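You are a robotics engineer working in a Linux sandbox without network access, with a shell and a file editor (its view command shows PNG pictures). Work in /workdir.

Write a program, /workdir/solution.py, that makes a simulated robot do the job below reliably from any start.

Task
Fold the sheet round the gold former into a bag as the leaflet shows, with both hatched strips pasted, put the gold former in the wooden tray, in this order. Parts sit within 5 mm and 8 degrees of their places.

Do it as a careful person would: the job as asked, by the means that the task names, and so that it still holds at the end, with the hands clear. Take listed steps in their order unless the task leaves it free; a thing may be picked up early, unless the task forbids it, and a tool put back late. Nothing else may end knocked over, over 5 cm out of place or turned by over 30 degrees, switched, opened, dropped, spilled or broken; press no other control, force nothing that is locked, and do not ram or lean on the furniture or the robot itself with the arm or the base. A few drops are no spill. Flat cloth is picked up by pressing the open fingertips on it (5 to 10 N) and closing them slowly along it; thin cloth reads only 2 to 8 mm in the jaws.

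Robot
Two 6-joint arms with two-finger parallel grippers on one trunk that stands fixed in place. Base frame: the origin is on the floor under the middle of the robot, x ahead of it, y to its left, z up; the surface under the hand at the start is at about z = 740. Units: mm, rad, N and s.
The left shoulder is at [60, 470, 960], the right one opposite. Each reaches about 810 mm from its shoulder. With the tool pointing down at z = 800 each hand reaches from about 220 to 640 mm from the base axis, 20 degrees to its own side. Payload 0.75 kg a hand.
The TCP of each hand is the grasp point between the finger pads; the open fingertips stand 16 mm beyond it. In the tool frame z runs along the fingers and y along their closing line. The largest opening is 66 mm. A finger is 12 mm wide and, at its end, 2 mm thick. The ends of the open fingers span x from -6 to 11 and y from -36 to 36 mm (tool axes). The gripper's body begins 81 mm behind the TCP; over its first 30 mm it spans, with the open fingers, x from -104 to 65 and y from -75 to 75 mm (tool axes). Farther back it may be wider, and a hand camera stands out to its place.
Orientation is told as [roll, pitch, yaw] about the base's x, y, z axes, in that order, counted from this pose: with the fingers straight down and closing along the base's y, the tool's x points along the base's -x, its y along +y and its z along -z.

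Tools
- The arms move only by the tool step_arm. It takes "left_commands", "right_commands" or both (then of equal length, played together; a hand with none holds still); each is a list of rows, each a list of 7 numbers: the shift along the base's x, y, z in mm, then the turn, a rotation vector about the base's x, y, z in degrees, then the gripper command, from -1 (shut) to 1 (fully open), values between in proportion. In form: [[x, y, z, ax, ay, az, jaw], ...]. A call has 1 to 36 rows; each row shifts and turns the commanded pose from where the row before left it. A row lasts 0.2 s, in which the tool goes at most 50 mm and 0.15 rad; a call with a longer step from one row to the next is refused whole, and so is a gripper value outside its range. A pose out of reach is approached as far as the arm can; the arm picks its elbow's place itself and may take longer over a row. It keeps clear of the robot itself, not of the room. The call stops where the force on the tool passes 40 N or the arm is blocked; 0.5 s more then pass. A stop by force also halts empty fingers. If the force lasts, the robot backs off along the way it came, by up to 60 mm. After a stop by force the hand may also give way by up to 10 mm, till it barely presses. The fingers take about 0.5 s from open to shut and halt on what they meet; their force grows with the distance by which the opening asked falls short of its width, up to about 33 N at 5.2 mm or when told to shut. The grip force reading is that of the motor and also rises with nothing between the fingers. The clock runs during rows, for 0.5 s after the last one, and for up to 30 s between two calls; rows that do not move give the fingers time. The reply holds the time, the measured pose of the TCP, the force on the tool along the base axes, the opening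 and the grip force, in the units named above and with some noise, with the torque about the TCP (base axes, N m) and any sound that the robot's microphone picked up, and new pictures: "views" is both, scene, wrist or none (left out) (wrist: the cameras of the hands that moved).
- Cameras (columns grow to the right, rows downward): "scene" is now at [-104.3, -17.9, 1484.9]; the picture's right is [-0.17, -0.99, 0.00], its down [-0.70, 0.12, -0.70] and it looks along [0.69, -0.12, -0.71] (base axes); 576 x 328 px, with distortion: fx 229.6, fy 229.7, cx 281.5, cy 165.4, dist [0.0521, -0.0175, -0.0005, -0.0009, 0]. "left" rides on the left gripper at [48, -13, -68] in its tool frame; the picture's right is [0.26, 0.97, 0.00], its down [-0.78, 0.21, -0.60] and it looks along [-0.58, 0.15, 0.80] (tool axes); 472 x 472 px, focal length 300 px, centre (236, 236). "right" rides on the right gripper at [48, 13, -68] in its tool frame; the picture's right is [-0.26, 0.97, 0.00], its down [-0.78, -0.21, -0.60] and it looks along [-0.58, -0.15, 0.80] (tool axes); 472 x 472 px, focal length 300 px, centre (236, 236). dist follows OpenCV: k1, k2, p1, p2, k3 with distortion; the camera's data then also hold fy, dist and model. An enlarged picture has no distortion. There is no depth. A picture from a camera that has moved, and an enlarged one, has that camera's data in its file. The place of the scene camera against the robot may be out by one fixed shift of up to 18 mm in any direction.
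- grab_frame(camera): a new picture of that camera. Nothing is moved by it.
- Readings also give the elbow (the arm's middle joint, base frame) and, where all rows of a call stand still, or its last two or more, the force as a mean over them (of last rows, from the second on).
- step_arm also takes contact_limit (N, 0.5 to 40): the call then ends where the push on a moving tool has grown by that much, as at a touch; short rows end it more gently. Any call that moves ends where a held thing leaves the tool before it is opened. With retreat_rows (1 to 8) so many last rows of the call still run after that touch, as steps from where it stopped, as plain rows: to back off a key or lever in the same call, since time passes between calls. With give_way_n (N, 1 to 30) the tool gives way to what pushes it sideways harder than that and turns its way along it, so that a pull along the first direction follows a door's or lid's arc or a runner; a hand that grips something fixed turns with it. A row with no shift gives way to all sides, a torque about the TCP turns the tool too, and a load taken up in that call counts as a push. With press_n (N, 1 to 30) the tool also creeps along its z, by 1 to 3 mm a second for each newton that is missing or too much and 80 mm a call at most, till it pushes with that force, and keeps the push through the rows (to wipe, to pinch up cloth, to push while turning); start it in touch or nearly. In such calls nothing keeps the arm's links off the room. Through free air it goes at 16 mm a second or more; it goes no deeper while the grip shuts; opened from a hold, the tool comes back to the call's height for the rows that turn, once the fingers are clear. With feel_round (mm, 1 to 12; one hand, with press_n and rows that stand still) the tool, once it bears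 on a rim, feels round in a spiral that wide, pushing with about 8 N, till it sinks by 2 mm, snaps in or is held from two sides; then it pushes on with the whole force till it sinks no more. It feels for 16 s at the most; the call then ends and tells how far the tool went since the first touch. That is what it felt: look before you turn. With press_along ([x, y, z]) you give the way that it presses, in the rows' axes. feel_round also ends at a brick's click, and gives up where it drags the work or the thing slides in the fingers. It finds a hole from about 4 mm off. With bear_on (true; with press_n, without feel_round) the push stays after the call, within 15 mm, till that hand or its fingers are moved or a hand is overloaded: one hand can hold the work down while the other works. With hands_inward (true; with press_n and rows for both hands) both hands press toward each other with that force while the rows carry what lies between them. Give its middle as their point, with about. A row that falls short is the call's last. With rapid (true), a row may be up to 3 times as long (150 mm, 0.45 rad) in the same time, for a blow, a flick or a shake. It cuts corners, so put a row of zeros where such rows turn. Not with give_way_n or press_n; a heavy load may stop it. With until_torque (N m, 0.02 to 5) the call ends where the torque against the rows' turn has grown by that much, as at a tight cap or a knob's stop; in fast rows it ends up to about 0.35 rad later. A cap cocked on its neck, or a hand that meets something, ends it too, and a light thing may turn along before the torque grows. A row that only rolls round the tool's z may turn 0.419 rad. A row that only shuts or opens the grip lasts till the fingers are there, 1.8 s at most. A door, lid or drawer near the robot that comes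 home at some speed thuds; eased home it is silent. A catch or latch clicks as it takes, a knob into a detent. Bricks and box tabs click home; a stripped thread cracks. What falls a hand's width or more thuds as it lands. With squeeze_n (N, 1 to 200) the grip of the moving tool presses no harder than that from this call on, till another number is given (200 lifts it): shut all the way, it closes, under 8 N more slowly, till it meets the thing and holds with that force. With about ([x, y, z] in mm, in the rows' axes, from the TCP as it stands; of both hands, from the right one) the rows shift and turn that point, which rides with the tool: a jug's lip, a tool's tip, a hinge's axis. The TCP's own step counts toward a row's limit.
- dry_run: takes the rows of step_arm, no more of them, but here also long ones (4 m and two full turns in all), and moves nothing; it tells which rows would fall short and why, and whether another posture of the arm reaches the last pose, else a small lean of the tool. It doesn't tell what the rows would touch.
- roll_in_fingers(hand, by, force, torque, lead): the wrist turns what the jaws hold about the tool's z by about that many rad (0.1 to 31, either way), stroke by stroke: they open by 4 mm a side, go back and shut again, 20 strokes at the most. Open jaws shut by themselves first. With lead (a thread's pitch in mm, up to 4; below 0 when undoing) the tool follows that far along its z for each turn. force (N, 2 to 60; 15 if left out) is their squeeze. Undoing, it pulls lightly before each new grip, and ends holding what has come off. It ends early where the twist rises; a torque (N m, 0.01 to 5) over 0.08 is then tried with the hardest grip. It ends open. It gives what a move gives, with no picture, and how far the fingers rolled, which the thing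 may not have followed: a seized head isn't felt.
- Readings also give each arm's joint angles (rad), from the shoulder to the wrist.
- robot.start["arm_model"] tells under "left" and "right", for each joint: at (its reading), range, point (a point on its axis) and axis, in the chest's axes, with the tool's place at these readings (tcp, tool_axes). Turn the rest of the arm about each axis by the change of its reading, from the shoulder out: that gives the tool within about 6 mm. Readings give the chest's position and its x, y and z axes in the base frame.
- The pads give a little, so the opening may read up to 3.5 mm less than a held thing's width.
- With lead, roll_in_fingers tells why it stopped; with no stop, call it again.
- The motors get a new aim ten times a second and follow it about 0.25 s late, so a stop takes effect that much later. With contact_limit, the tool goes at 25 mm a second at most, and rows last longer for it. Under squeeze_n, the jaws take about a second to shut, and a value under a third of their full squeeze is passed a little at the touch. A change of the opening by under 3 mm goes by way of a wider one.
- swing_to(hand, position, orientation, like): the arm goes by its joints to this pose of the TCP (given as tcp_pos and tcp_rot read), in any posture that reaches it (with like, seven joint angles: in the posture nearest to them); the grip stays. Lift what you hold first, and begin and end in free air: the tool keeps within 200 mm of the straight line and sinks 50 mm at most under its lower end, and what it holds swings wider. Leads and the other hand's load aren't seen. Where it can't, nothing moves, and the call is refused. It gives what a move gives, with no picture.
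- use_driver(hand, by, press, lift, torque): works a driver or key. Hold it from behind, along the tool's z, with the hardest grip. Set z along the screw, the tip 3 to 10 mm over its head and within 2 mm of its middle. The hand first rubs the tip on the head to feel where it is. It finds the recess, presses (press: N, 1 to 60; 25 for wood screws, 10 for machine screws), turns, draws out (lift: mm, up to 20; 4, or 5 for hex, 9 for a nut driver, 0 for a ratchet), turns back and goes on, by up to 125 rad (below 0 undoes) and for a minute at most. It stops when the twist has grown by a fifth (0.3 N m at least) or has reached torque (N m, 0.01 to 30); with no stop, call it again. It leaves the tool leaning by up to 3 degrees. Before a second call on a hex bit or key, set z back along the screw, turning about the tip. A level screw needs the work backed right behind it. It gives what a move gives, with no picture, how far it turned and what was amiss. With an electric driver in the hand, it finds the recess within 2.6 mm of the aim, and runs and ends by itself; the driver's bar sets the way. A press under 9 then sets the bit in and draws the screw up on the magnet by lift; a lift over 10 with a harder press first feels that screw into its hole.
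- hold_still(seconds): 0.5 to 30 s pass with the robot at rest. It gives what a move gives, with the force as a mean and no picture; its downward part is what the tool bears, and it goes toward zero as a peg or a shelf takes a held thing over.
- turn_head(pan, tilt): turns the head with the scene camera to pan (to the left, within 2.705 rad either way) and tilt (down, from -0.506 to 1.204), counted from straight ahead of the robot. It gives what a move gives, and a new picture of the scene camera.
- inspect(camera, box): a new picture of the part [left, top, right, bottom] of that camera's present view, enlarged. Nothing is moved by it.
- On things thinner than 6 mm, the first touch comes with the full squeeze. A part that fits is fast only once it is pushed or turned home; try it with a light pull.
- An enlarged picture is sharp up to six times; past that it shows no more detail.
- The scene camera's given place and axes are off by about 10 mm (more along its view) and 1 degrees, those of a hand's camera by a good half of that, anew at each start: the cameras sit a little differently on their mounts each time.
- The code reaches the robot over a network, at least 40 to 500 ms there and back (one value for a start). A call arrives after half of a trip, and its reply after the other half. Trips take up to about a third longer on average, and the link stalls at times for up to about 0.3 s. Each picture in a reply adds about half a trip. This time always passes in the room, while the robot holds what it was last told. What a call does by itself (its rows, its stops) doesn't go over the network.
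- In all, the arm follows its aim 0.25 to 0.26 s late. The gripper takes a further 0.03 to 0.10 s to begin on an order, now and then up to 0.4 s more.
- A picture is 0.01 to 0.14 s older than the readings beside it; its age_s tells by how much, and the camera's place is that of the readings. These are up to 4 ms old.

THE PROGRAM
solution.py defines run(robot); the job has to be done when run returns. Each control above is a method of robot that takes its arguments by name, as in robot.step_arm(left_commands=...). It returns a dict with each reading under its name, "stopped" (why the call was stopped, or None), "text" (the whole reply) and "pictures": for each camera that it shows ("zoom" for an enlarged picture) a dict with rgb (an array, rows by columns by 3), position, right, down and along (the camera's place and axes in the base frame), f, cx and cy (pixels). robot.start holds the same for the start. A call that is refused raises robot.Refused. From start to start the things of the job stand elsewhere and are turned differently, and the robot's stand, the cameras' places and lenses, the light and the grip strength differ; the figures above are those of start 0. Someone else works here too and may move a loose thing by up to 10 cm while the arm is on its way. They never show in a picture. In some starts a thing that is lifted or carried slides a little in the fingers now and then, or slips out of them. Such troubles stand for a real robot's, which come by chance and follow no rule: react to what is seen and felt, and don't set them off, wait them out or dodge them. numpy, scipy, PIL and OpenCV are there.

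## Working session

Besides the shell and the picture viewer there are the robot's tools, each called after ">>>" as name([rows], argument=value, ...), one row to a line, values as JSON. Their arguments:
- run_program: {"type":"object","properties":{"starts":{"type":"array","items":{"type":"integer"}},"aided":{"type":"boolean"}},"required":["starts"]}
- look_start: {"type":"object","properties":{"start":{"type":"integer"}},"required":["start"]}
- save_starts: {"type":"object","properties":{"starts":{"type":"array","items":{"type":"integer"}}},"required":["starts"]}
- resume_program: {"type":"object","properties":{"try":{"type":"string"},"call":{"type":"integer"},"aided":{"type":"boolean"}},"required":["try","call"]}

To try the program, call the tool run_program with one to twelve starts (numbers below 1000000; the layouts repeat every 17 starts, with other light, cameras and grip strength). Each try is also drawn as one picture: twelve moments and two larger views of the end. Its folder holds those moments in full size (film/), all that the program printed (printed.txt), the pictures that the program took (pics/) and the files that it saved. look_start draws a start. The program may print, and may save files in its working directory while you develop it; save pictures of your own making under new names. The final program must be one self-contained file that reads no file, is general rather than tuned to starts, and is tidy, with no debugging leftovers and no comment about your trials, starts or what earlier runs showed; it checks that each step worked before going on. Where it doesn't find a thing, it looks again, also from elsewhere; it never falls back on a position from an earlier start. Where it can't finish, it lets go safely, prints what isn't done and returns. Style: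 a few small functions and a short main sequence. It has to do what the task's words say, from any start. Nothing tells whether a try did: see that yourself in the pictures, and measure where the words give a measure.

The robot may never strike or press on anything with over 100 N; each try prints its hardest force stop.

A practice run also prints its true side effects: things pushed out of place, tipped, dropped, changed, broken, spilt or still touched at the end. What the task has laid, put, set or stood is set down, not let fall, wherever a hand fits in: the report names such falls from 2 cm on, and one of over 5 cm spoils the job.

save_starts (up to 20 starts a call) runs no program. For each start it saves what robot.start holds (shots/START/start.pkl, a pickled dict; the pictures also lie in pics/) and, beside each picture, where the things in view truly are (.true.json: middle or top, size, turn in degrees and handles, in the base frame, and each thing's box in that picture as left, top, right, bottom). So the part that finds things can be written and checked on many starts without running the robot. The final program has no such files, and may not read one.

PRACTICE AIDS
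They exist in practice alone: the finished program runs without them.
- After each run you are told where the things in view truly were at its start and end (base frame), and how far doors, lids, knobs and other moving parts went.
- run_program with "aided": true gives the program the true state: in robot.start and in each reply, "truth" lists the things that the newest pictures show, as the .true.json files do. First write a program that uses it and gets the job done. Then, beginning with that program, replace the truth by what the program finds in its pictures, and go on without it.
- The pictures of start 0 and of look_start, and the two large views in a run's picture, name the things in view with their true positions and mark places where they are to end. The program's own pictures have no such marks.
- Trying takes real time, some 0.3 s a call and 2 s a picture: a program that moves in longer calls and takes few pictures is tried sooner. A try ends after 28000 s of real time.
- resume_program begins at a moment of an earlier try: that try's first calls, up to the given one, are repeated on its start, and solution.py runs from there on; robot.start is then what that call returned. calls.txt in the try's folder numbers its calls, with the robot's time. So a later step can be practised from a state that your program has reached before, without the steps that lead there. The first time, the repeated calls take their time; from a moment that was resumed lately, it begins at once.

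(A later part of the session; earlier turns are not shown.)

View /workdir/pics/m1.png

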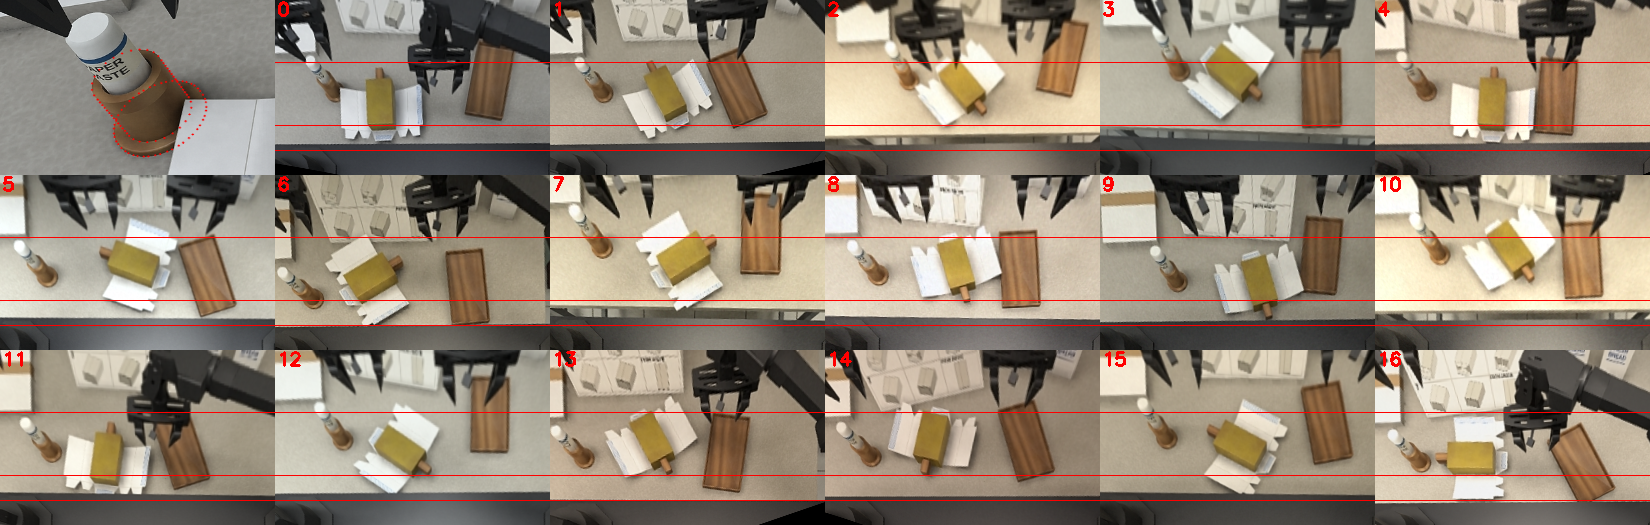

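```bash
cd /workdir && ls && cat mk.sh && cat src/base.py && cat src/arm.py
```

```text
cal1.py
cal2.py
cal3.py
calfit.pkl
exp
fr.py
geo.py
geo2.py
mk.sh
mont.py
pics
runs
shots
show.py
solution.py
src
start0
t.py
#!/bin/bash
cd /workdir; cat src/base.py src/arm.py src/vision.py src/dbg.py "$@" > solution.py
import numpy as np
import cv2
from scipy.spatial.transform import Rotation

TABLE = 740.0
SHOULDER = {'left': np.array([60.0, 470.0, 960.0]), 'right': np.array([60.0, -470.0, 960.0])}
SENSE = {'left': -1.0, 'right': 1.0}
UPPER, UPPER_BEND, FORE, HAND = 305.9, 0.196, 300.0, 200.0
LIMITS = np.array([[-3.054, 3.054], [-1.815, 1.221], [0.035, 3.106], [-3.054, 3.054], [-1.832, 2.199], [-3.054, 3.054]])
DOWN = np.diag([-1.0, 1.0, -1.0])
FLANGE = np.array([[0.0, 0, 1], [0, 1, 0], [-1, 0, 0]])
Z = np.array([0.0, 0.0, 1.0])


def rot(v):
    return Rotation.from_rotvec(v).as_matrix()


def rotvec(m):
    return Rotation.from_matrix(m).as_rotvec()


def rx(a):
    c, s = np.cos(a), np.sin(a)
    return np.array([[1, 0, 0], [0, c, -s], [0, s, c]])


def ry(a):
    c, s = np.cos(a), np.sin(a)
    return np.array([[c, 0, s], [0, 1, 0], [-s, 0, c]])


def rz(a):
    c, s = np.cos(a), np.sin(a)
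    return np.array([[c, -s, 0], [s, c, 0], [0, 0, 1]])


def unit(v):
    v = np.asarray(v, float)
    return v / np.linalg.norm(v)


def wrap(a):
    return (a + np.pi) % (2 * np.pi) - np.pi


def forward(side, q):
    s = SENSE[side]
    r = rz(s * q[0])
    elbow = SHOULDER[side] + r @ ry(q[1] + UPPER_BEND) @ [0, 0, UPPER]
    r = r @ ry(q[1] + q[2] - np.pi / 2)
    wrist = elbow + r[:, 0] * FORE
    r = r @ rx(s * q[3]) @ ry(q[4]) @ rx(s * q[5]) @ FLANGE
    return wrist + HAND * r[:, 2], r


def inverse(side, p, r):
    s = SENSE[side]
    w = p - HAND * r[:, 2] - SHOULDER[side]
    d = np.linalg.norm(w)
    if d > UPPER + FORE - 1:
        return None
    az = np.arctan2(w[1], w[0])
    rise = np.arcsin(w[2] / d)
    lean = np.pi / 2 - rise - np.arccos((UPPER ** 2 + d * d - FORE ** 2) / (2 * UPPER * d))
    dip = np.arccos((FORE ** 2 + d * d - UPPER ** 2) / (2 * FORE * d)) - rise
    m = (rz(az) @ ry(dip)).T @ r @ FLANGE.T
    return np.array([s * az, lean - UPPER_BEND, dip + np.pi / 2 - lean + UPPER_BEND,
                     s * np.arctan2(m[1, 0], -m[2, 0]), np.arccos(np.clip(m[0, 0], -1, 1)),
                     s * np.arctan2(m[0, 1], m[0, 2])])


def read_pose(reply, side):
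    return (np.array(reply[side + '_tcp_pos'], float),
            Rotation.from_euler('xyz', reply[side + '_tcp_rot']).as_matrix() @ DOWN)


def read_joints(reply, side):
    return np.delete(np.array(reply[side + '_joint angles'], float), 2)


# ---------------------------------------------------------------- the arms

TIP = np.array([0.0, 0.0, 16.0])
SAG = np.array([0, 3.4, 2.0, 11, 4, 0]) * 1e-3
FRICTION = np.array([3.0, 10.0, 7.5, 3.0, 4.2, 4.2]) * 1e-3
LOAD_FRICTION = np.array([0, 1.45, 0, 0, 0, 0]) * 1e-3


class Trouble(Exception):
    """A step that could not be done."""


def joint_axes(side, q):
    s, shoulder = SENSE[side], SHOULDER[side]
    r = rz(s * q[0])
    across = r[:, 1]
    elbow = shoulder + r @ ry(q[1] + UPPER_BEND) @ [0, 0, UPPER]
    r = r @ ry(q[1] + q[2] - np.pi / 2) @ rx(s * q[3])
    wrist, along = elbow + r[:, 0] * FORE, r @ ry(q[4])[:, 0]
    return (np.array([shoulder, shoulder, elbow, wrist, wrist, wrist + HAND * along]),
            np.array([s * Z, across, across, s * r[:, 0], r[:, 1], s * along]))


def gravity(side, q):
    """The torque (N m) that the arm's own weight puts on each joint."""
    at, axes = joint_axes(side, q)
    torque = np.zeros(6)
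    for joint, mass, share in ((1, 0.79, 0.7), (2, 0.73, 0.63), (4, 0.72, 0.48)):
        middle = at[joint] + share * (at[joint + 1] - at[joint])
        lever = middle - at[:joint + 1]
        torque[:joint + 1] += mass * 9.81e-3 * (lever[:, 0] * axes[:joint + 1, 1] - lever[:, 1] * axes[:joint + 1, 0])
    return torque


class Arm:
    """One arm: maps true tool poses to joint readings, and leads the command by the joints' sag and friction."""

    def __init__(self, side, reply):
        self.side = side
        self.errors = np.zeros(13)  # joint zero errors, flex under load, turn and shift of the camera on its mount
        self.sent = read_pose(reply, side)
        self.read(reply)
        self.aim = self.q
        self.jaw = self.width
        # Learned as it moves: shift and turn between the rows' sum and the motors' aim, joint bias, extra friction.
        self.lag = np.r_[0, 0, 8.0, -0.016 * SENSE[side], -0.013, 0, np.zeros(12)]
        self.doubt = np.diag(np.r_[[3.0] * 3, [0.005] * 3, [0.002] * 6, 0.25 * FRICTION] ** 2)

    def read(self, reply):
        joints = read_joints(reply, self.side)
        q = inverse(self.side, *read_pose(reply, self.side))
        self.q = q if q is not None and np.abs(q - joints).max() < 0.05 else joints
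        self.width = reply[self.side + '_width']
        self.force = np.array(reply[self.side + '_wrist_force'], float)

    def slip(self, q, errors):
        return errors[:6] + errors[6] * gravity(self.side, q)

    def pose(self, q=None, point=TIP, errors=None):
        q = self.q if q is None else q
        p, r = forward(self.side, q + self.slip(q, self.errors if errors is None else errors))
        return p + r @ point, r

    def solve(self, p, r, point=TIP, margin=0.04):
        """Joint readings that truly put this point of the tool at p, or None."""
        q = inverse(self.side, p - r @ point, r)
        if q is None:
            return None
        q = wrap(q - self.slip(q, self.errors))
        within = (q > LIMITS[:, 0] + margin).all() and (q < LIMITS[:, 1] - margin).all()
        return q if within and q[4] > 0.08 + margin and q[2] > 0.34 + margin else None

    def line(self, *poses, point=TIP, step=8.0, turn=0.09):
        """Joint path through (place, orientation) pairs on straight lines."""
        path, (p0, r0) = [], self.pose(self.aim, point)
        for p1, r1 in poses:
            spin = rotvec(r1 @ r0.T)
            n = int(np.ceil(max(np.linalg.norm(p1 - p0) / step, np.linalg.norm(spin) / turn, 1)))
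            path += [self.solve(p0 + (p1 - p0) * k / n, rot(spin * k / n) @ r0, point) for k in range(1, n + 1)]
            p0, r0 = p1, r1
        if any(q is None for q in path) or np.abs(np.diff([self.aim] + path, axis=0)).max() > 1.0:
            raise Trouble(f'the {self.side} arm does not reach {np.round(p0)}')
        return path

    def swing(self, *goals):
        """Joint path through postures, straight in the joints."""
        path, q0 = [], self.aim
        for q1 in goals:
            n = int(np.ceil(max(np.linalg.norm((q1 - q0) * [20, 20, 14, 9, 9, 8]), 1)))
            path += [q0 + (q1 - q0) * k / n for k in range(1, n + 1)]
            q0 = q1
        return path

    def rows(self, path, ease):
        """Rows that lead each joint by its friction. With ease the lead is dropped at the end, so nothing creeps on."""
        rows, held, sense = [], self.aim.copy(), np.zeros(6)
        for q in path + path[-1:] * 2:
            going = np.abs(q - held) > 0.1 * FRICTION
            sense[going], held[going] = np.sign(q - held)[going], q[going]
            rows += self.rows_to(q, sense)
        self.aim, self.sense = path[-1], sense
        return rows + (self.rows_to(self.aim, 0) if ease else [])

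    def rows_to(self, q, sense):
        load = gravity(self.side, q)
        lead = sense * (FRICTION + LOAD_FRICTION * np.abs(load) + self.lag[12:]) - SAG * load - self.lag[6:12]
        p, r = forward(self.side, q + lead)
        p, r = p - self.lag[:3], r @ rot(-self.lag[3:6])
        shift, spin = p - self.sent[0], rotvec(r @ self.sent[1].T)
        n = int(max(np.linalg.norm(shift) / 49, np.linalg.norm(spin) / 0.147)) + 1
        self.sent = p, r
        return [[*(shift / n).tolist(), *np.degrees(spin / n).tolist(), float(np.clip(self.jaw / 33 - 1, -1, 1))]] * n

    def learn(self, travel):
        """Kalman update of the lag model from where a free move came to rest."""
        at, axes = joint_axes(self.side, self.q)
        jacobian = np.vstack([np.cross(axes, at[5] - at).T, self.sent[1].T @ axes.T])
        moved = self.sense != 0
        h = np.hstack([np.linalg.pinv(jacobian), np.eye(6), -np.diag(self.sense)])[moved]
        fresh = 0.35 + min(1.0, 2 * travel)
        self.doubt += np.diag((fresh * np.r_[np.zeros(6), [0.0015] * 6, 0.05 * FRICTION]) ** 2)
        gain = self.doubt @ h.T @ np.linalg.inv(h @ self.doubt @ h.T + 0.0007 ** 2 * np.eye(len(h)))
        self.lag += gain @ (self.q - self.aim)[moved]
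        self.doubt -= gain @ h @ self.doubt

    def rebase(self, reply):
        """After a stop the command starts anew from where the tool is."""
        self.aim = self.q
        self.rows_to(self.q, 0)
        self.doubt[:6, :6] += np.diag([8.0] * 3 + [0.015] * 3) ** 2


class Rig:
    """Both arms and the calls that move them."""

    def __init__(self, robot):
        self.robot = robot
        self.left, self.right = Arm('left', robot.start), Arm('right', robot.start)

    def play(self, paths, free=True, ease=True, **options):
        """Runs joint paths, given by arm, together. free says that they end touching nothing."""
        before = {arm: arm.q for arm in paths}
        rows = {arm: arm.rows(path, ease) for arm, path in paths.items()}
        count = max(map(len, rows.values()))
        for r in rows.values():
            r += [[0.0] * 6 + r[-1][6:]] * (count - len(r))
        for part in np.array_split(np.arange(count), (count + 35) // 36):
            commands = {arm.side + '_commands': [r[k] for k in part] for arm, r in rows.items()}
            reply = self.robot.step_arm(**commands, **options)
            self.left.read(reply)
            self.right.read(reply)
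            if reply['stopped']:
                for arm in paths:
                    arm.rebase(reply)
                raise Trouble(reply['stopped'])
        if free:
            for arm in paths:
                arm.learn(np.abs(arm.q - before[arm]).max())
                arm.aim = arm.q
        return reply

    def move(self, arm, *poses, point=TIP, step=8.0, turn=0.09, within=None, **options):
        """Moves on straight lines; with within, corrects the end until the point is that near (mm)."""
        reply = self.play({arm: arm.line(*poses, point=point, step=step, turn=turn)}, **options)
        for _ in range(3 if within else 0):
            if np.linalg.norm(arm.pose(point=point)[0] - poses[-1][0]) > within:
                reply = self.play({arm: arm.line(poses[-1], point=point)}, **options)
        return reply

    def grip(self, arm, opening, **options):
        arm.jaw = opening
        rows = [[0.0] * 6 + [float(np.clip(opening / 33 - 1, -1, 1))]] * 5
        arm.read(self.robot.step_arm(**{arm.side + '_commands': rows}, **options))
        return arm.width


def hand(heading, tilt, roll=0.0):
    """Tool orientation (degrees): the fingers lean from straight down toward heading, rolled about their own axis."""
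    heading, tilt, roll = np.radians([heading, tilt, roll])
    return rz(heading) @ ry(-tilt) @ rz(roll) @ DOWN
```

```bash
cd /workdir && cat src/vision.py && cat src/dbg.py && cat src/explib.py && ls exp runs
```

```text
# ---------------------------------------------------------------- pictures

class View:
    """An undistorted picture with its camera's place and the colour measures that the fits use."""

    def __init__(self, picture):
        self.rgb = np.asarray(picture['rgb'])
        self.pos = np.array(picture['position'], float)
        axes = np.array([picture['right'], picture['down'], picture['along']], float).T
        self.axes = rot(rotvec(axes))
        self.f, self.centre = float(picture['f']), np.array([picture['cx'], picture['cy']]) - 0.5
        im = cv2.GaussianBlur(self.rgb.astype(np.float32), (0, 0), 0.8)
        top, low = im.max(2), im.min(2)
        pale = (top - low < 0.35 * top) & (top > 0.45 * np.percentile(top, 95))
        white = np.median(im[pale], axis=0) if pale.sum() > 200 else np.full(3, 150.0)
        r, g, b = np.moveaxis(im / white.astype(np.float32), 2, 0)
        self.light = np.log((r + g + b) / 3 + 0.25)
        self.yellow = ((r + g) / 2 - b) / ((r + g) / 2 + 0.08)
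        self.tint = (r + g) / 2 - b
        self.hue = (r - g) / np.maximum(r - b, 0.02)
        self.red = (r - g) / (r + 0.08)
        self.dark = (np.maximum(r, b) < 0.42) & (self.yellow < 0.25)
        self.gold = (self.yellow > 0.33) & (self.hue < 0.38)
        self.wood = (self.yellow > 0.17) & (self.hue > 0.44) & (self.hue < 0.8) & ~self.dark

    def project(self, points, pos=None, axes=None):
        d = (np.asarray(points) - (self.pos if pos is None else pos)) @ (self.axes if axes is None else axes)
        return self.centre + self.f * d[..., :2] / np.maximum(d[..., 2:], 1.0)

    def ray(self, pixel):
        d = (np.asarray(pixel, float) - self.centre) / self.f
        return np.concatenate([d, np.ones(d.shape[:-1] + (1,))], -1) @ self.axes.T

    def on_level(self, pixel, z):
        d = self.ray(pixel)
        return self.pos + d * (z - self.pos[2]) / d[..., 2:]

    def inside(self, pixel, margin=2):
        h, w = self.light.shape
        return ((pixel > margin) & (pixel < [w - 1 - margin, h - 1 - margin])).all(-1)

    def sample(self, image, pixel):
        pixel = np.atleast_2d(np.asarray(pixel, np.float32))
        grid = np.clip(pixel.reshape(pixel.shape[0], -1, 2), -9, 9999)
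        out = cv2.remap(image.astype(np.float32), grid, None, cv2.INTER_LINEAR, borderMode=cv2.BORDER_REPLICATE)
        return out.reshape(pixel.shape[:-1])


COLOUR, PAPER, LINE, FOLD = range(4)


def find_edges(view, pixel, normal, kind, reach):
    """For each model point, up to three offsets along its normal at which the picture has an edge of its kind."""
    steps = np.arange(-reach - 4, reach + 5)
    grid = pixel[:, None] + steps[None, :, None] * normal[:, None]
    light, tint = view.sample(view.light, grid), view.sample(view.tint, grid)
    blocked = (view.sample(view.dark, grid) > 0.5) | ~view.inside(grid, 0)

    def at(a, k):
        return a[:, 4 + k:a.shape[1] - 4 + k]
    dims = (at(light, -1) - at(light, 1) + at(light, -2) - at(light, 2)) / 2
    pales = (at(tint, -1) - at(tint, 1) + at(tint, -2) - at(tint, 2)) / 2
    ridge = np.minimum(at(light, -2) + at(light, -3), at(light, 2) + at(light, 3)) / 2 - at(light, 0)
    score = np.choose(kind[:, None], [pales / 0.07, np.maximum(dims - pales, -0.6 * dims) / 0.035,
                                      ridge / 0.025, np.abs(dims) / 0.04])
    covered = np.any([at(blocked, k) for k in range(-4, 5)], 0)
    peak = (score[:, 1:-1] > score[:, :-2]) & (score[:, 1:-1] >= score[:, 2:]) & ~covered[:, 1:-1]
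    height = np.where(peak, score[:, 1:-1], 0)
    best = np.argsort(-height, 1)[:, :3]
    a, b, c = (np.take_along_axis(score, best + k, 1) for k in range(3))
    offset = best + 1 - reach + np.clip(0.5 * (a - c) / np.minimum(a - 2 * b + c, -1e-6), -0.5, 0.5)
    height = np.take_along_axis(height, best, 1)
    offset[(height < 1) | (height < 0.4 * height[:, :1])] = np.nan
    return offset, ~covered[:, reach]


def hidden(points, eye, polygons):
    """Which points lie behind one of the flat convex polygons, seen from the eye."""
    ray = points - eye
    length = np.linalg.norm(ray, axis=1)
    out = np.zeros(len(points), bool)
    for p in polygons:
        n = np.cross(p[1] - p[0], p[2] - p[1])
        t = ((p[0] - eye) @ n) / (ray @ n + 1e-9)
        inward = np.cross(n, np.roll(p, -1, 0) - p)
        within = ((eye + t[:, None] * ray) @ inward.T > (p * inward).sum(1)).all(1)
        out |= within & (t > 0) & ((1 - t) * length > 0.6)
    return out


class Fit:
    """Lays a wire model on the edges of one picture.

    The unknowns are the model's state and six numbers that correct the camera (turn about a pivot, shift).
    spread is their prior standard deviation; a zero keeps one fixed.
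    """

    def __init__(self, view, model, state, spread, turn=0.0, shift=0.0, pivot=None):
        self.view, self.model = view, model
        self.prior = np.r_[state, np.zeros(6)]
        self.x = self.prior.copy()
        self.spread = np.r_[np.broadcast_to(spread, len(state)), [turn] * 3, [shift] * 3]
        self.free = np.flatnonzero(self.spread)
        self.pivot = view.pos if pivot is None else pivot
        self.share, self.count = 0.0, 0
        self.information = np.zeros((len(self.x), len(self.x)))

    @property
    def state(self):
        return self.x[:-6].copy()

    def camera(self, x=None):
        x = self.x if x is None else x
        r = rot(x[-6:-3])
        return self.pivot + r @ (self.view.pos - self.pivot) + x[-3:], r @ self.view.axes

    def samples(self, kinds):
        """Points along the visible edges, as weights on the model's corners, with pixel, outward normal and kind."""
        view, (pos, axes) = self.view, self.camera()
        corners = self.model.corners(self.state)
        weights, ahead, middle, kind = [], [], [], []
        for i, j, k, inner in self.model.edges(corners, pos):
            if k in kinds:
                size = view.f / max(np.linalg.norm((corners[i] + corners[j]) / 2 - pos), 80)
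                n = int(np.clip(np.linalg.norm(corners[j] - corners[i]) * size / 6, 1, 40))
                w = np.zeros((n, len(corners)))
                w[:, j] = (np.arange(n) + 0.7) / (n + 0.4)
                w[:, i] = 1 - w[:, j]
                weights.append(w)
                ahead += [unit(corners[j] - corners[i])] * n
                middle += [inner] * n
                kind += [k] * n
        weights = np.vstack(weights)
        points = weights @ corners
        pixel = view.project(points, pos, axes)
        normal = (view.project(points + ahead, pos, axes) - pixel)[:, ::-1] * [1, -1]
        normal /= np.linalg.norm(normal, axis=1, keepdims=True) + 1e-9
        inward = view.project(0.98 * points + 0.02 * np.array(middle), pos, axes) - pixel
        normal *= np.where((normal * inward).sum(1) > 0, -1, 1)[:, None]
        seen = view.inside(pixel) & ((points - pos) @ axes[:, 2] > 25)
        seen &= ~hidden(points, pos, self.model.faces(corners))
        return weights[seen], pixel[seen], normal[seen], np.array(kind)[seen]

    def centre_on(self, mask, bodies, reach):
        """Shifts the camera so that the image of these convex bodies covers the mask best."""
        view, (pos, axes) = self.view, self.camera()
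        shape = np.zeros(np.array(mask.shape) // 4 + 2 * (reach // 4), np.float32)
        for body in bodies:
            hull = cv2.convexHull(np.round(view.project(body, pos, axes) / 4 + reach // 4).astype(np.int32))
            cv2.fillConvexPoly(shape, hull, 1.0)
        votes = np.where(mask, 1, np.where(view.dark, 0, -1)).astype(np.float32)
        votes = cv2.resize(votes, (mask.shape[1] // 4, mask.shape[0] // 4), interpolation=cv2.INTER_AREA)
        score = cv2.matchTemplate(shape, votes, cv2.TM_CCORR)
        offsets = np.abs(np.arange(len(score)) - reach // 4)
        best = cv2.minMaxLoc(score - 0.2 * (offsets + offsets[:, None]))[3]
        shift = 4 * (np.array(best) - reach // 4)
        depth = (np.vstack(bodies).mean(0) - pos) @ axes[:, 2]
        self.x[-3:] += axes[:, :2] @ shift * depth / view.f
        return self

    def refine(self, reaches, kinds=(COLOUR, PAPER, LINE, FOLD)):
        for reach in reaches:
            weights, pixel, normal, kind = self.samples(kinds)
            if len(pixel) < 6:
                self.share, self.count = 0.0, 0
                break
            offsets, clear = find_edges(self.view, pixel, normal, kind, reach)

            def moved(x):
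                now = self.view.project(weights @ self.model.corners(x[:-6]), *self.camera(x))
                return ((now - pixel) * normal).sum(1)
            steps = np.diag(self.spread)[self.free]
            slope = np.array([moved(self.x + 0.01 * s) * 100 for s in steps]).reshape(len(steps), len(pixel)).T
            pull = (self.prior - self.x)[self.free] / self.spread[self.free]
            d = np.zeros(len(steps))
            for scale in np.geomspace(reach, max(1.0, reach / 5), 6):
                miss = np.nan_to_num(offsets - (slope @ d)[:, None], nan=1e3)
                miss = miss[np.arange(len(miss)), np.abs(miss).argmin(1)]
                w = 1 / (1 + (miss / scale) ** 2) ** 2 / (4 + scale ** 2)
                normal_matrix = slope.T @ (slope * w[:, None])
                d += np.linalg.solve(normal_matrix + np.eye(len(d)), slope.T @ (w * miss) + pull - d)
            self.x += d @ steps
            self.count = int((np.abs(miss) < 1.5).sum())
            self.share = self.count / max(clear.sum(), 1)
            self.information[np.ix_(self.free, self.free)] = normal_matrix / np.outer(*[self.spread[self.free]] * 2)
        return self


# ---------------------------------------------------------------- the sheet and the former

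# State of the work: the sheet's place, the former's place on it, and the nine crease angles.
(X, Y, YAW, FORMER_U, FORMER_V, FORMER_YAW, L_SIDE, L_BACK, L_TUCK, L_POINT,
 R_SIDE, R_BACK, R_TUCK, R_POINT, BOTTOM) = range(15)
FLAT = np.r_[np.zeros(6), np.radians([11.4, 6.4, 0, 0, 11.4, 6.4, 0, 0, 20])]
BOX_FACES = [(0, 1, 3, 2), (4, 6, 7, 5), (0, 4, 5, 1), (2, 3, 7, 6), (0, 2, 6, 4), (1, 5, 7, 3)]


def box(us, vs, zs):
    return np.array([[u, v, z] for u in us for v in vs for z in zs], float)


def outline(corners, faces, eye):
    """The edges of a convex body that border its image."""
    sides = set()
    for face in faces:
        p = corners[list(face)]
        if np.cross(p[1] - p[0], p[2] - p[1]) @ (eye - p[0]) > 0:
            sides ^= {tuple(sorted(e)) for e in zip(face, face[1:] + face[:1])}
    return sides


class Work:
    """Wire model of sheet and former. Sheet axes: u toward the handle, v to its left, z up from the table."""
    FORMER = np.vstack([box((-77.3, 92.7), (-49, 49), (1, 49)), box((92.7, 144.7), (-14, 14), (11, 39))])

    @staticmethod
    def place(state, points):
        return np.asarray(points, float) @ rz(state[YAW]).T + [state[X], state[Y], TABLE]

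    @staticmethod
    def wing(state, sign):
        """Root, outward direction and inner normal of the side flap and of the back flap on one side."""
        k = L_SIDE if sign > 0 else R_SIDE
        root, out = np.array([0, sign * 50.0, 0.5]), []
        for angle in (state[k], state[k] + state[k + 1]):
            along = np.array([0, sign * np.cos(angle), np.sin(angle)])
            out.append((root, along, np.array([0, -sign * np.sin(angle), np.cos(angle)])))
            root = root + along * (50.0 if sign > 0 else 51.3)
        return out

    @staticmethod
    def bottom(state, a, v=0.0):
        return np.array([-81.4 - a * np.cos(state[BOTTOM]), v, 0.5 + a * np.sin(state[BOTTOM])])

    def corners(self, state):
        u = np.array([1.0, 0, 0])
        former = (self.FORMER - 8 * u) @ rz(state[FORMER_YAW]).T + [8 + state[FORMER_U], state[FORMER_V], 0]
        p = [[-81.4, -50, 0.5], [81.5, -50, 0.5], [81.5, 50, 0.5], [-81.4, 50, 0.5]]
        p += [self.bottom(state, a, v) for a, v in ((0, 49), (48, 32), (48, -32), (0, -49))]
        for sign, k in ((1, L_TUCK), (-1, R_TUCK)):
            (r1, a1, n1), (r2, a2, n2) = self.wing(state, sign)
            p += [r1 - 78.6 * u, r2 - 78.6 * u, r2 + 81.5 * u, r1 + 81.5 * u]
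            p += [r2 - 77 * u, r2 + 61.3 * a2 - 77 * u, r2 + 61.3 * a2 + 81.5 * u, r2 + 81.5 * u]
            d = 30 * (n1 * np.sin(state[k]) - u * np.cos(state[k])) - 78.6 * u
            p += [r1 + 1.5 * a1 - 78.6 * u, r1 + 13 * a1 + d, r2 - 13 * a1 + d, r2 - 1.5 * a1 - 78.6 * u]
            d = 34 * (n2 * np.sin(state[k + 1]) - u * np.cos(state[k + 1])) - 80 * u
            p += [r2 + a2 - 80 * u, r2 + 18.5 * a2 + d, r2 + 48.5 * a2 + d, r2 + 49 * a2 - 80 * u]
        p += [r2 + b * a2 + a * u + 0.5 * n2 for a, b in ((-70.5, 42.5), (-70.5, 58.8), (76, 58.8), (76, 42.5))]
        p += [self.bottom(state, a, v) + 0.5 * Z for a, v in ((22.3, 30.2), (40.3, 30.2), (40.3, -30.2), (22.3, -30.2))]
        return self.place(state, np.vstack([former, p]))

    def faces(self, corners):
        solids = [corners[k + np.array(f)] for k in (0, 8) for f in BOX_FACES]
        return solids + list(corners[16:56].reshape(-1, 4, 3))

    def edges(self, corners, eye):
        out = [(i, j, COLOUR, corners[:8].mean(0)) for i, j in outline(corners, BOX_FACES, eye)]
        panels = corners[16:].reshape(-1, 4, 3)
        middle = panels.mean(1)
        normal = np.cross(panels[:, 1] - panels[:, 0], panels[:, 2] - panels[:, 1])
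        normal *= (np.array([1, 1, -1, -1, -1, -1, 1, 1, 1, 1, 1, 1]) / np.linalg.norm(normal, axis=1))[:, None]
        facing = ((eye - middle) * normal).sum(1) / np.linalg.norm(eye - middle, axis=1)
        for k, cut in enumerate(((), (0, 1, 2)) + ((2,), (1, 2), (0, 1, 2), (0, 1, 2)) * 2):
            out += [(16 + 4 * k + e, 17 + 4 * k + e, PAPER, middle[k]) for e in cut]
        for k, parent in ((1, 0), (3, 2), (4, 2), (5, 3), (7, 6), (8, 6), (9, 7)):
            if facing[k] * facing[parent] < 0:
                kind = PAPER
            else:
                kind = LINE if normal[k] @ normal[parent] > 0.9 else FOLD
            out.append((16 + 4 * k, 19 + 4 * k, kind, middle[k]))
        for k in (10, 11):
            if facing[k] > 0.3:
                out += [(16 + 4 * k + e, 16 + 4 * k + (e + 1) % 4, LINE, middle[k]) for e in range(4)]
        return out


WORK = Work()


class Solids:
    """Wire model of a thing made of convex bodies. Its state is x, y and yaw; level is the height of its origin."""

    def __init__(self, bodies, level=TABLE):
        self.points = np.vstack([points for points, _ in bodies])
        self.level, self.bodies, first = level, [], 0
        for points, faces in bodies:
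            self.bodies.append((slice(first, first + len(points)), [tuple(first + k for k in f) for f in faces]))
            first += len(points)

    def corners(self, state):
        return self.points @ rz(state[2]).T + [state[0], state[1], self.level]

    def faces(self, corners):
        return []

    def edges(self, corners, eye):
        return [(i, j, COLOUR, corners[part].mean(0)) for part, faces in self.bodies
                for i, j in outline(corners, faces, eye)]


def cylinder(radius, low, high, n=24):
    a = 2 * np.pi * np.arange(n) / n
    points = np.array([[radius * np.cos(t), radius * np.sin(t), z] for z in (low, high) for t in a])
    walls = [(k, (k + 1) % n, n + (k + 1) % n, n + k) for k in range(n)]
    return points, walls + [tuple(range(n - 1, -1, -1)), tuple(range(n, 2 * n))]


FINGER = np.array([[x[k], y[k], (-30, 16.1)[k]] for x in ((-18, -1.9), (17.6, 8.2))
                   for y in ((37.7, 33.4), (55, 35.2)) for k in (0, 1)])
FINGERS = Solids([(FINGER, BOX_FACES), (FINGER[[2, 3, 0, 1, 6, 7, 4, 5]] * [1, -1, 1], BOX_FACES)], level=0)
TRAY = Solids([(box((-145, 145), (-75, 75), (0, 20)), BOX_FACES)])
HOLDER = Solids([cylinder(41, 0, 8), cylinder(31, 8, 75)])


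def draw(fit, scale=1):
    im = cv2.resize(np.ascontiguousarray(fit.view.rgb), None, fx=scale, fy=scale)
    w, px, n, kind = fit.samples((0, 1, 2, 3))
    for p, k in zip(px, kind):
        cv2.circle(im, tuple(int(round(v)) for v in ((p + .5) * scale - .5) * 16), 16, [(255, 0, 0), (0, 200, 0), (255, 0, 255), (0, 160, 255)][k], -1, cv2.LINE_AA, 4)
    cv2.putText(im, f'{fit.share:.2f} {fit.count}', (5, im.shape[0] - 8), 0, 0.6, (255, 0, 0), 2)
    return im
def sheet(ims, cols, name, scale=1):
    h = max(i.shape[0] for i in ims); w = max(i.shape[1] for i in ims); rows = (len(ims) + cols - 1) // cols
    M = np.zeros((h * rows, w * cols, 3), np.uint8)
    for k, i in enumerate(ims): M[k // cols * h:k // cols * h + i.shape[0], k % cols * w:k % cols * w + i.shape[1]] = i
    cv2.imwrite(name, cv2.resize(M, None, fx=scale, fy=scale, interpolation=cv2.INTER_AREA)[..., ::-1])
def tdict(reply):
    return {x['name'].replace('white scored ', '').replace('sheet ', '').replace(' flap',''): x for x in reply.get('truth') or []}
def true_flat(reply):
    t = tdict(reply)
    ref = {('gold former','centre'):(33.7,0),('sheet','centre'):(0,0),('bottom','centre'):(-102.4,0),('bottom','pivot'):(-81.3,0),('left back','centre'):(1.1,127.8),('left back','pivot'):(1.4,98.8),('left point','centre'):(-95.7,126),('left point','pivot'):(-80,122.3),('left side','centre'):(1.4,74.4),('left tuck','centre'):(-92,74.4),('right back','centre'):(1.1,-129.3),('right back','pivot'):(1.4,-100.3),('right point','centre'):(-95.7,-127.4),('right point','pivot'):(-80,-123.7),('right side','centre'):(1.4,-75.3),('right tuck','centre'):(-92,-75.3)}
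    a = np.array([complex(*v) for k, v in ref.items() if k[0] in t]); b = np.array([complex(*t[k[0]][k[1]][:2]) for k in ref if k[0] in t])
    r = ((b - b.mean()) * np.conj(a - a.mean())).sum(); r /= abs(r); o = b.mean() - r * a.mean()
    s = FLAT.copy(); s[:3] = o.real, o.imag, np.angle(r); return s

np.set_printoptions(precision=2, suppress=True, linewidth=200)
import pickle
class X:
    """experiment helper: tracks commanded pose"""
    def __init__(s, robot):
        s.r = robot; s.last = robot.start; s.log=[]
        s.p = {}; s.R = {}; s.j = {}
        for h in ('left', 'right'):
            s.p[h], s.R[h] = read_pose(robot.start, h)
            s.j[h] = float(np.clip(robot.start[h+'_width']/33-1,-1,1))
    def rows(s, h, p=None, R=None, jaw=None, v=30, w=0.12, n=None):
        p = s.p[h] if p is None else np.array(p, float); R = s.R[h] if R is None else R
        if jaw is not None: s.j[h] = jaw
        d = p - s.p[h]; a = rotvec(R @ s.R[h].T)
        n = n or max(1, int(np.ceil(max(np.linalg.norm(d)/v, np.linalg.norm(a)/w))))
        s.p[h], s.R[h] = p, R
        return [[*map(float,d/n), *map(float,np.degrees(a/n)), s.j[h]]]*n
    def send(s, h, rows, tag='', **kw):
        for i in range(0, len(rows), 36):
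            s.last = s.r.step_arm(**{h+'_commands': rows[i:i+36]}, **kw)
            if s.last['stopped']: break
        s.rep(h, tag); s.log.append((h,s.last['time'],s.p[h],s.R[h],read_joints(s.last,h),read_pose(s.last,h),s.last[h+'_wrist_force'],s.last[h+'_wrist_torque'],len(rows),s.last['stopped']))
        if s.last['stopped'] or 'press_n' in kw: s.p[h], s.R[h] = read_pose(s.last, h)
        return s.last
    def go(s, h, p=None, R=None, jaw=None, v=30, w=0.12, tag='', n=None, **kw):
        return s.send(h, s.rows(h, p, R, jaw, v, w, n), tag, **kw)
    def rep(s, h, tag=''):
        if tag is None: return
        p, R = read_pose(s.last, h); L = s.last
        print(f"{tag} t={L['time']} {h[0]} at {p} err {p-s.p[h]} rerr {np.degrees(rotvec(R@s.R[h].T)).round(1)} F {L[h+'_wrist_force']} w {L[h+'_width']} g {L[h+'_finger_force']}", L['stopped'] or '')
    def zoom(s, P, w=96, cam=None):
        c = s.scene if hasattr(s,'scene') else s.getscene()
        d = np.array(P,float)-c['position']; x = np.array([d@c['right'], d@c['down']])/(d@c['along'])
        r2 = x@x; x = x*(1+0.0521*r2-0.0175*r2*r2)
        u, v = c['cx']+c['f']*x[0], c['cy']+c['f']*x[1]; h = w*328/576
        u = np.clip(u, w/2, 576-w/2); v = np.clip(v, h/2, 328-h/2)
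        return s.r.inspect(camera='scene', box=[int(u-w/2), int(v-h/2), int(u+w/2), int(v+h/2)])
    def getscene(s):
        pics = s.r.start.get('pictures', {})
        s.scene = pics['scene'] if 'scene' in pics else s.r.grab_frame(camera='scene')['pictures']['scene']
        return s.scene
def truth(reply):
    t = reply.get('truth') or []
    if isinstance(t, dict): t = t.get('things', t)
    return {x['name'].replace('white scored ', '').replace('sheet ', '').replace(' flap',''): x for x in t}
def state(reply, tag=''):
    t = truth(reply)
    print(tag, 'TRUTH', ' '.join(f"{''.join(w[0] for w in k.split()).upper()}={t[k]['now']}" for k in ('left side','left back','right side','right back','left tuck','right tuck','left point','right point','bottom') if k in t),
          *[f"| {k} {t[k]['centre']} {t[k]['yaw']} t{t[k]['tilt']}" for k in ('sheet', 'gold former', 'paste bottle') if k in t])
def sheet_frame(reply):
    t = truth(reply)['sheet']; A = rz(np.radians(t['yaw']+90)); o = np.array([*t['centre'][:2], TABLE])
    return o, A
def tool(z, y):
    z = unit(z); y = np.array(y, float); y = unit(y-(y@z)*z)
    return np.column_stack([np.cross(y, z), y, z])
def settle(x, h, p, n=2, tag=None):
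    p = np.array(p, float)
    for i in range(n):
        e = p - read_pose(x.last, h)[0]
        if np.linalg.norm(e) < 1.2: break
        x.go(h, x.p[h] + 0.8*e, tag=None)
    if tag is not None: print(tag, 'settled', read_pose(x.last, h)[0]-p)
def jrows(x,h,q1,jaw=None,step=0.09):
    q0=inverse(h,x.p[h],x.R[h]); n=max(1,int(np.ceil(np.abs(q1-q0).max()/step))); rows=[]
    for i in range(1,n+1):
        p,R=forward(h,q0+(q1-q0)*i/n); rows+=x.rows(h,p,R,jaw,v=48,w=0.145)
    return rows
def okq(q,m=0.12):
    return q is not None and (q>LIMITS[:,0]+m).all() and (q<LIMITS[:,1]-m).all() and q[4]>0.25 and q[2]>0.45
exp:
e1.py
e2.py
e3.py
e4.py
e5.py
e6.py
e7.py
e8.py

runs:
002_start0
003_start0
004_start4
005_start4
006_start4
007_start4
008_start4
009_start4
010_start5
010_start8
010_start9
011_start5
012_start8
```

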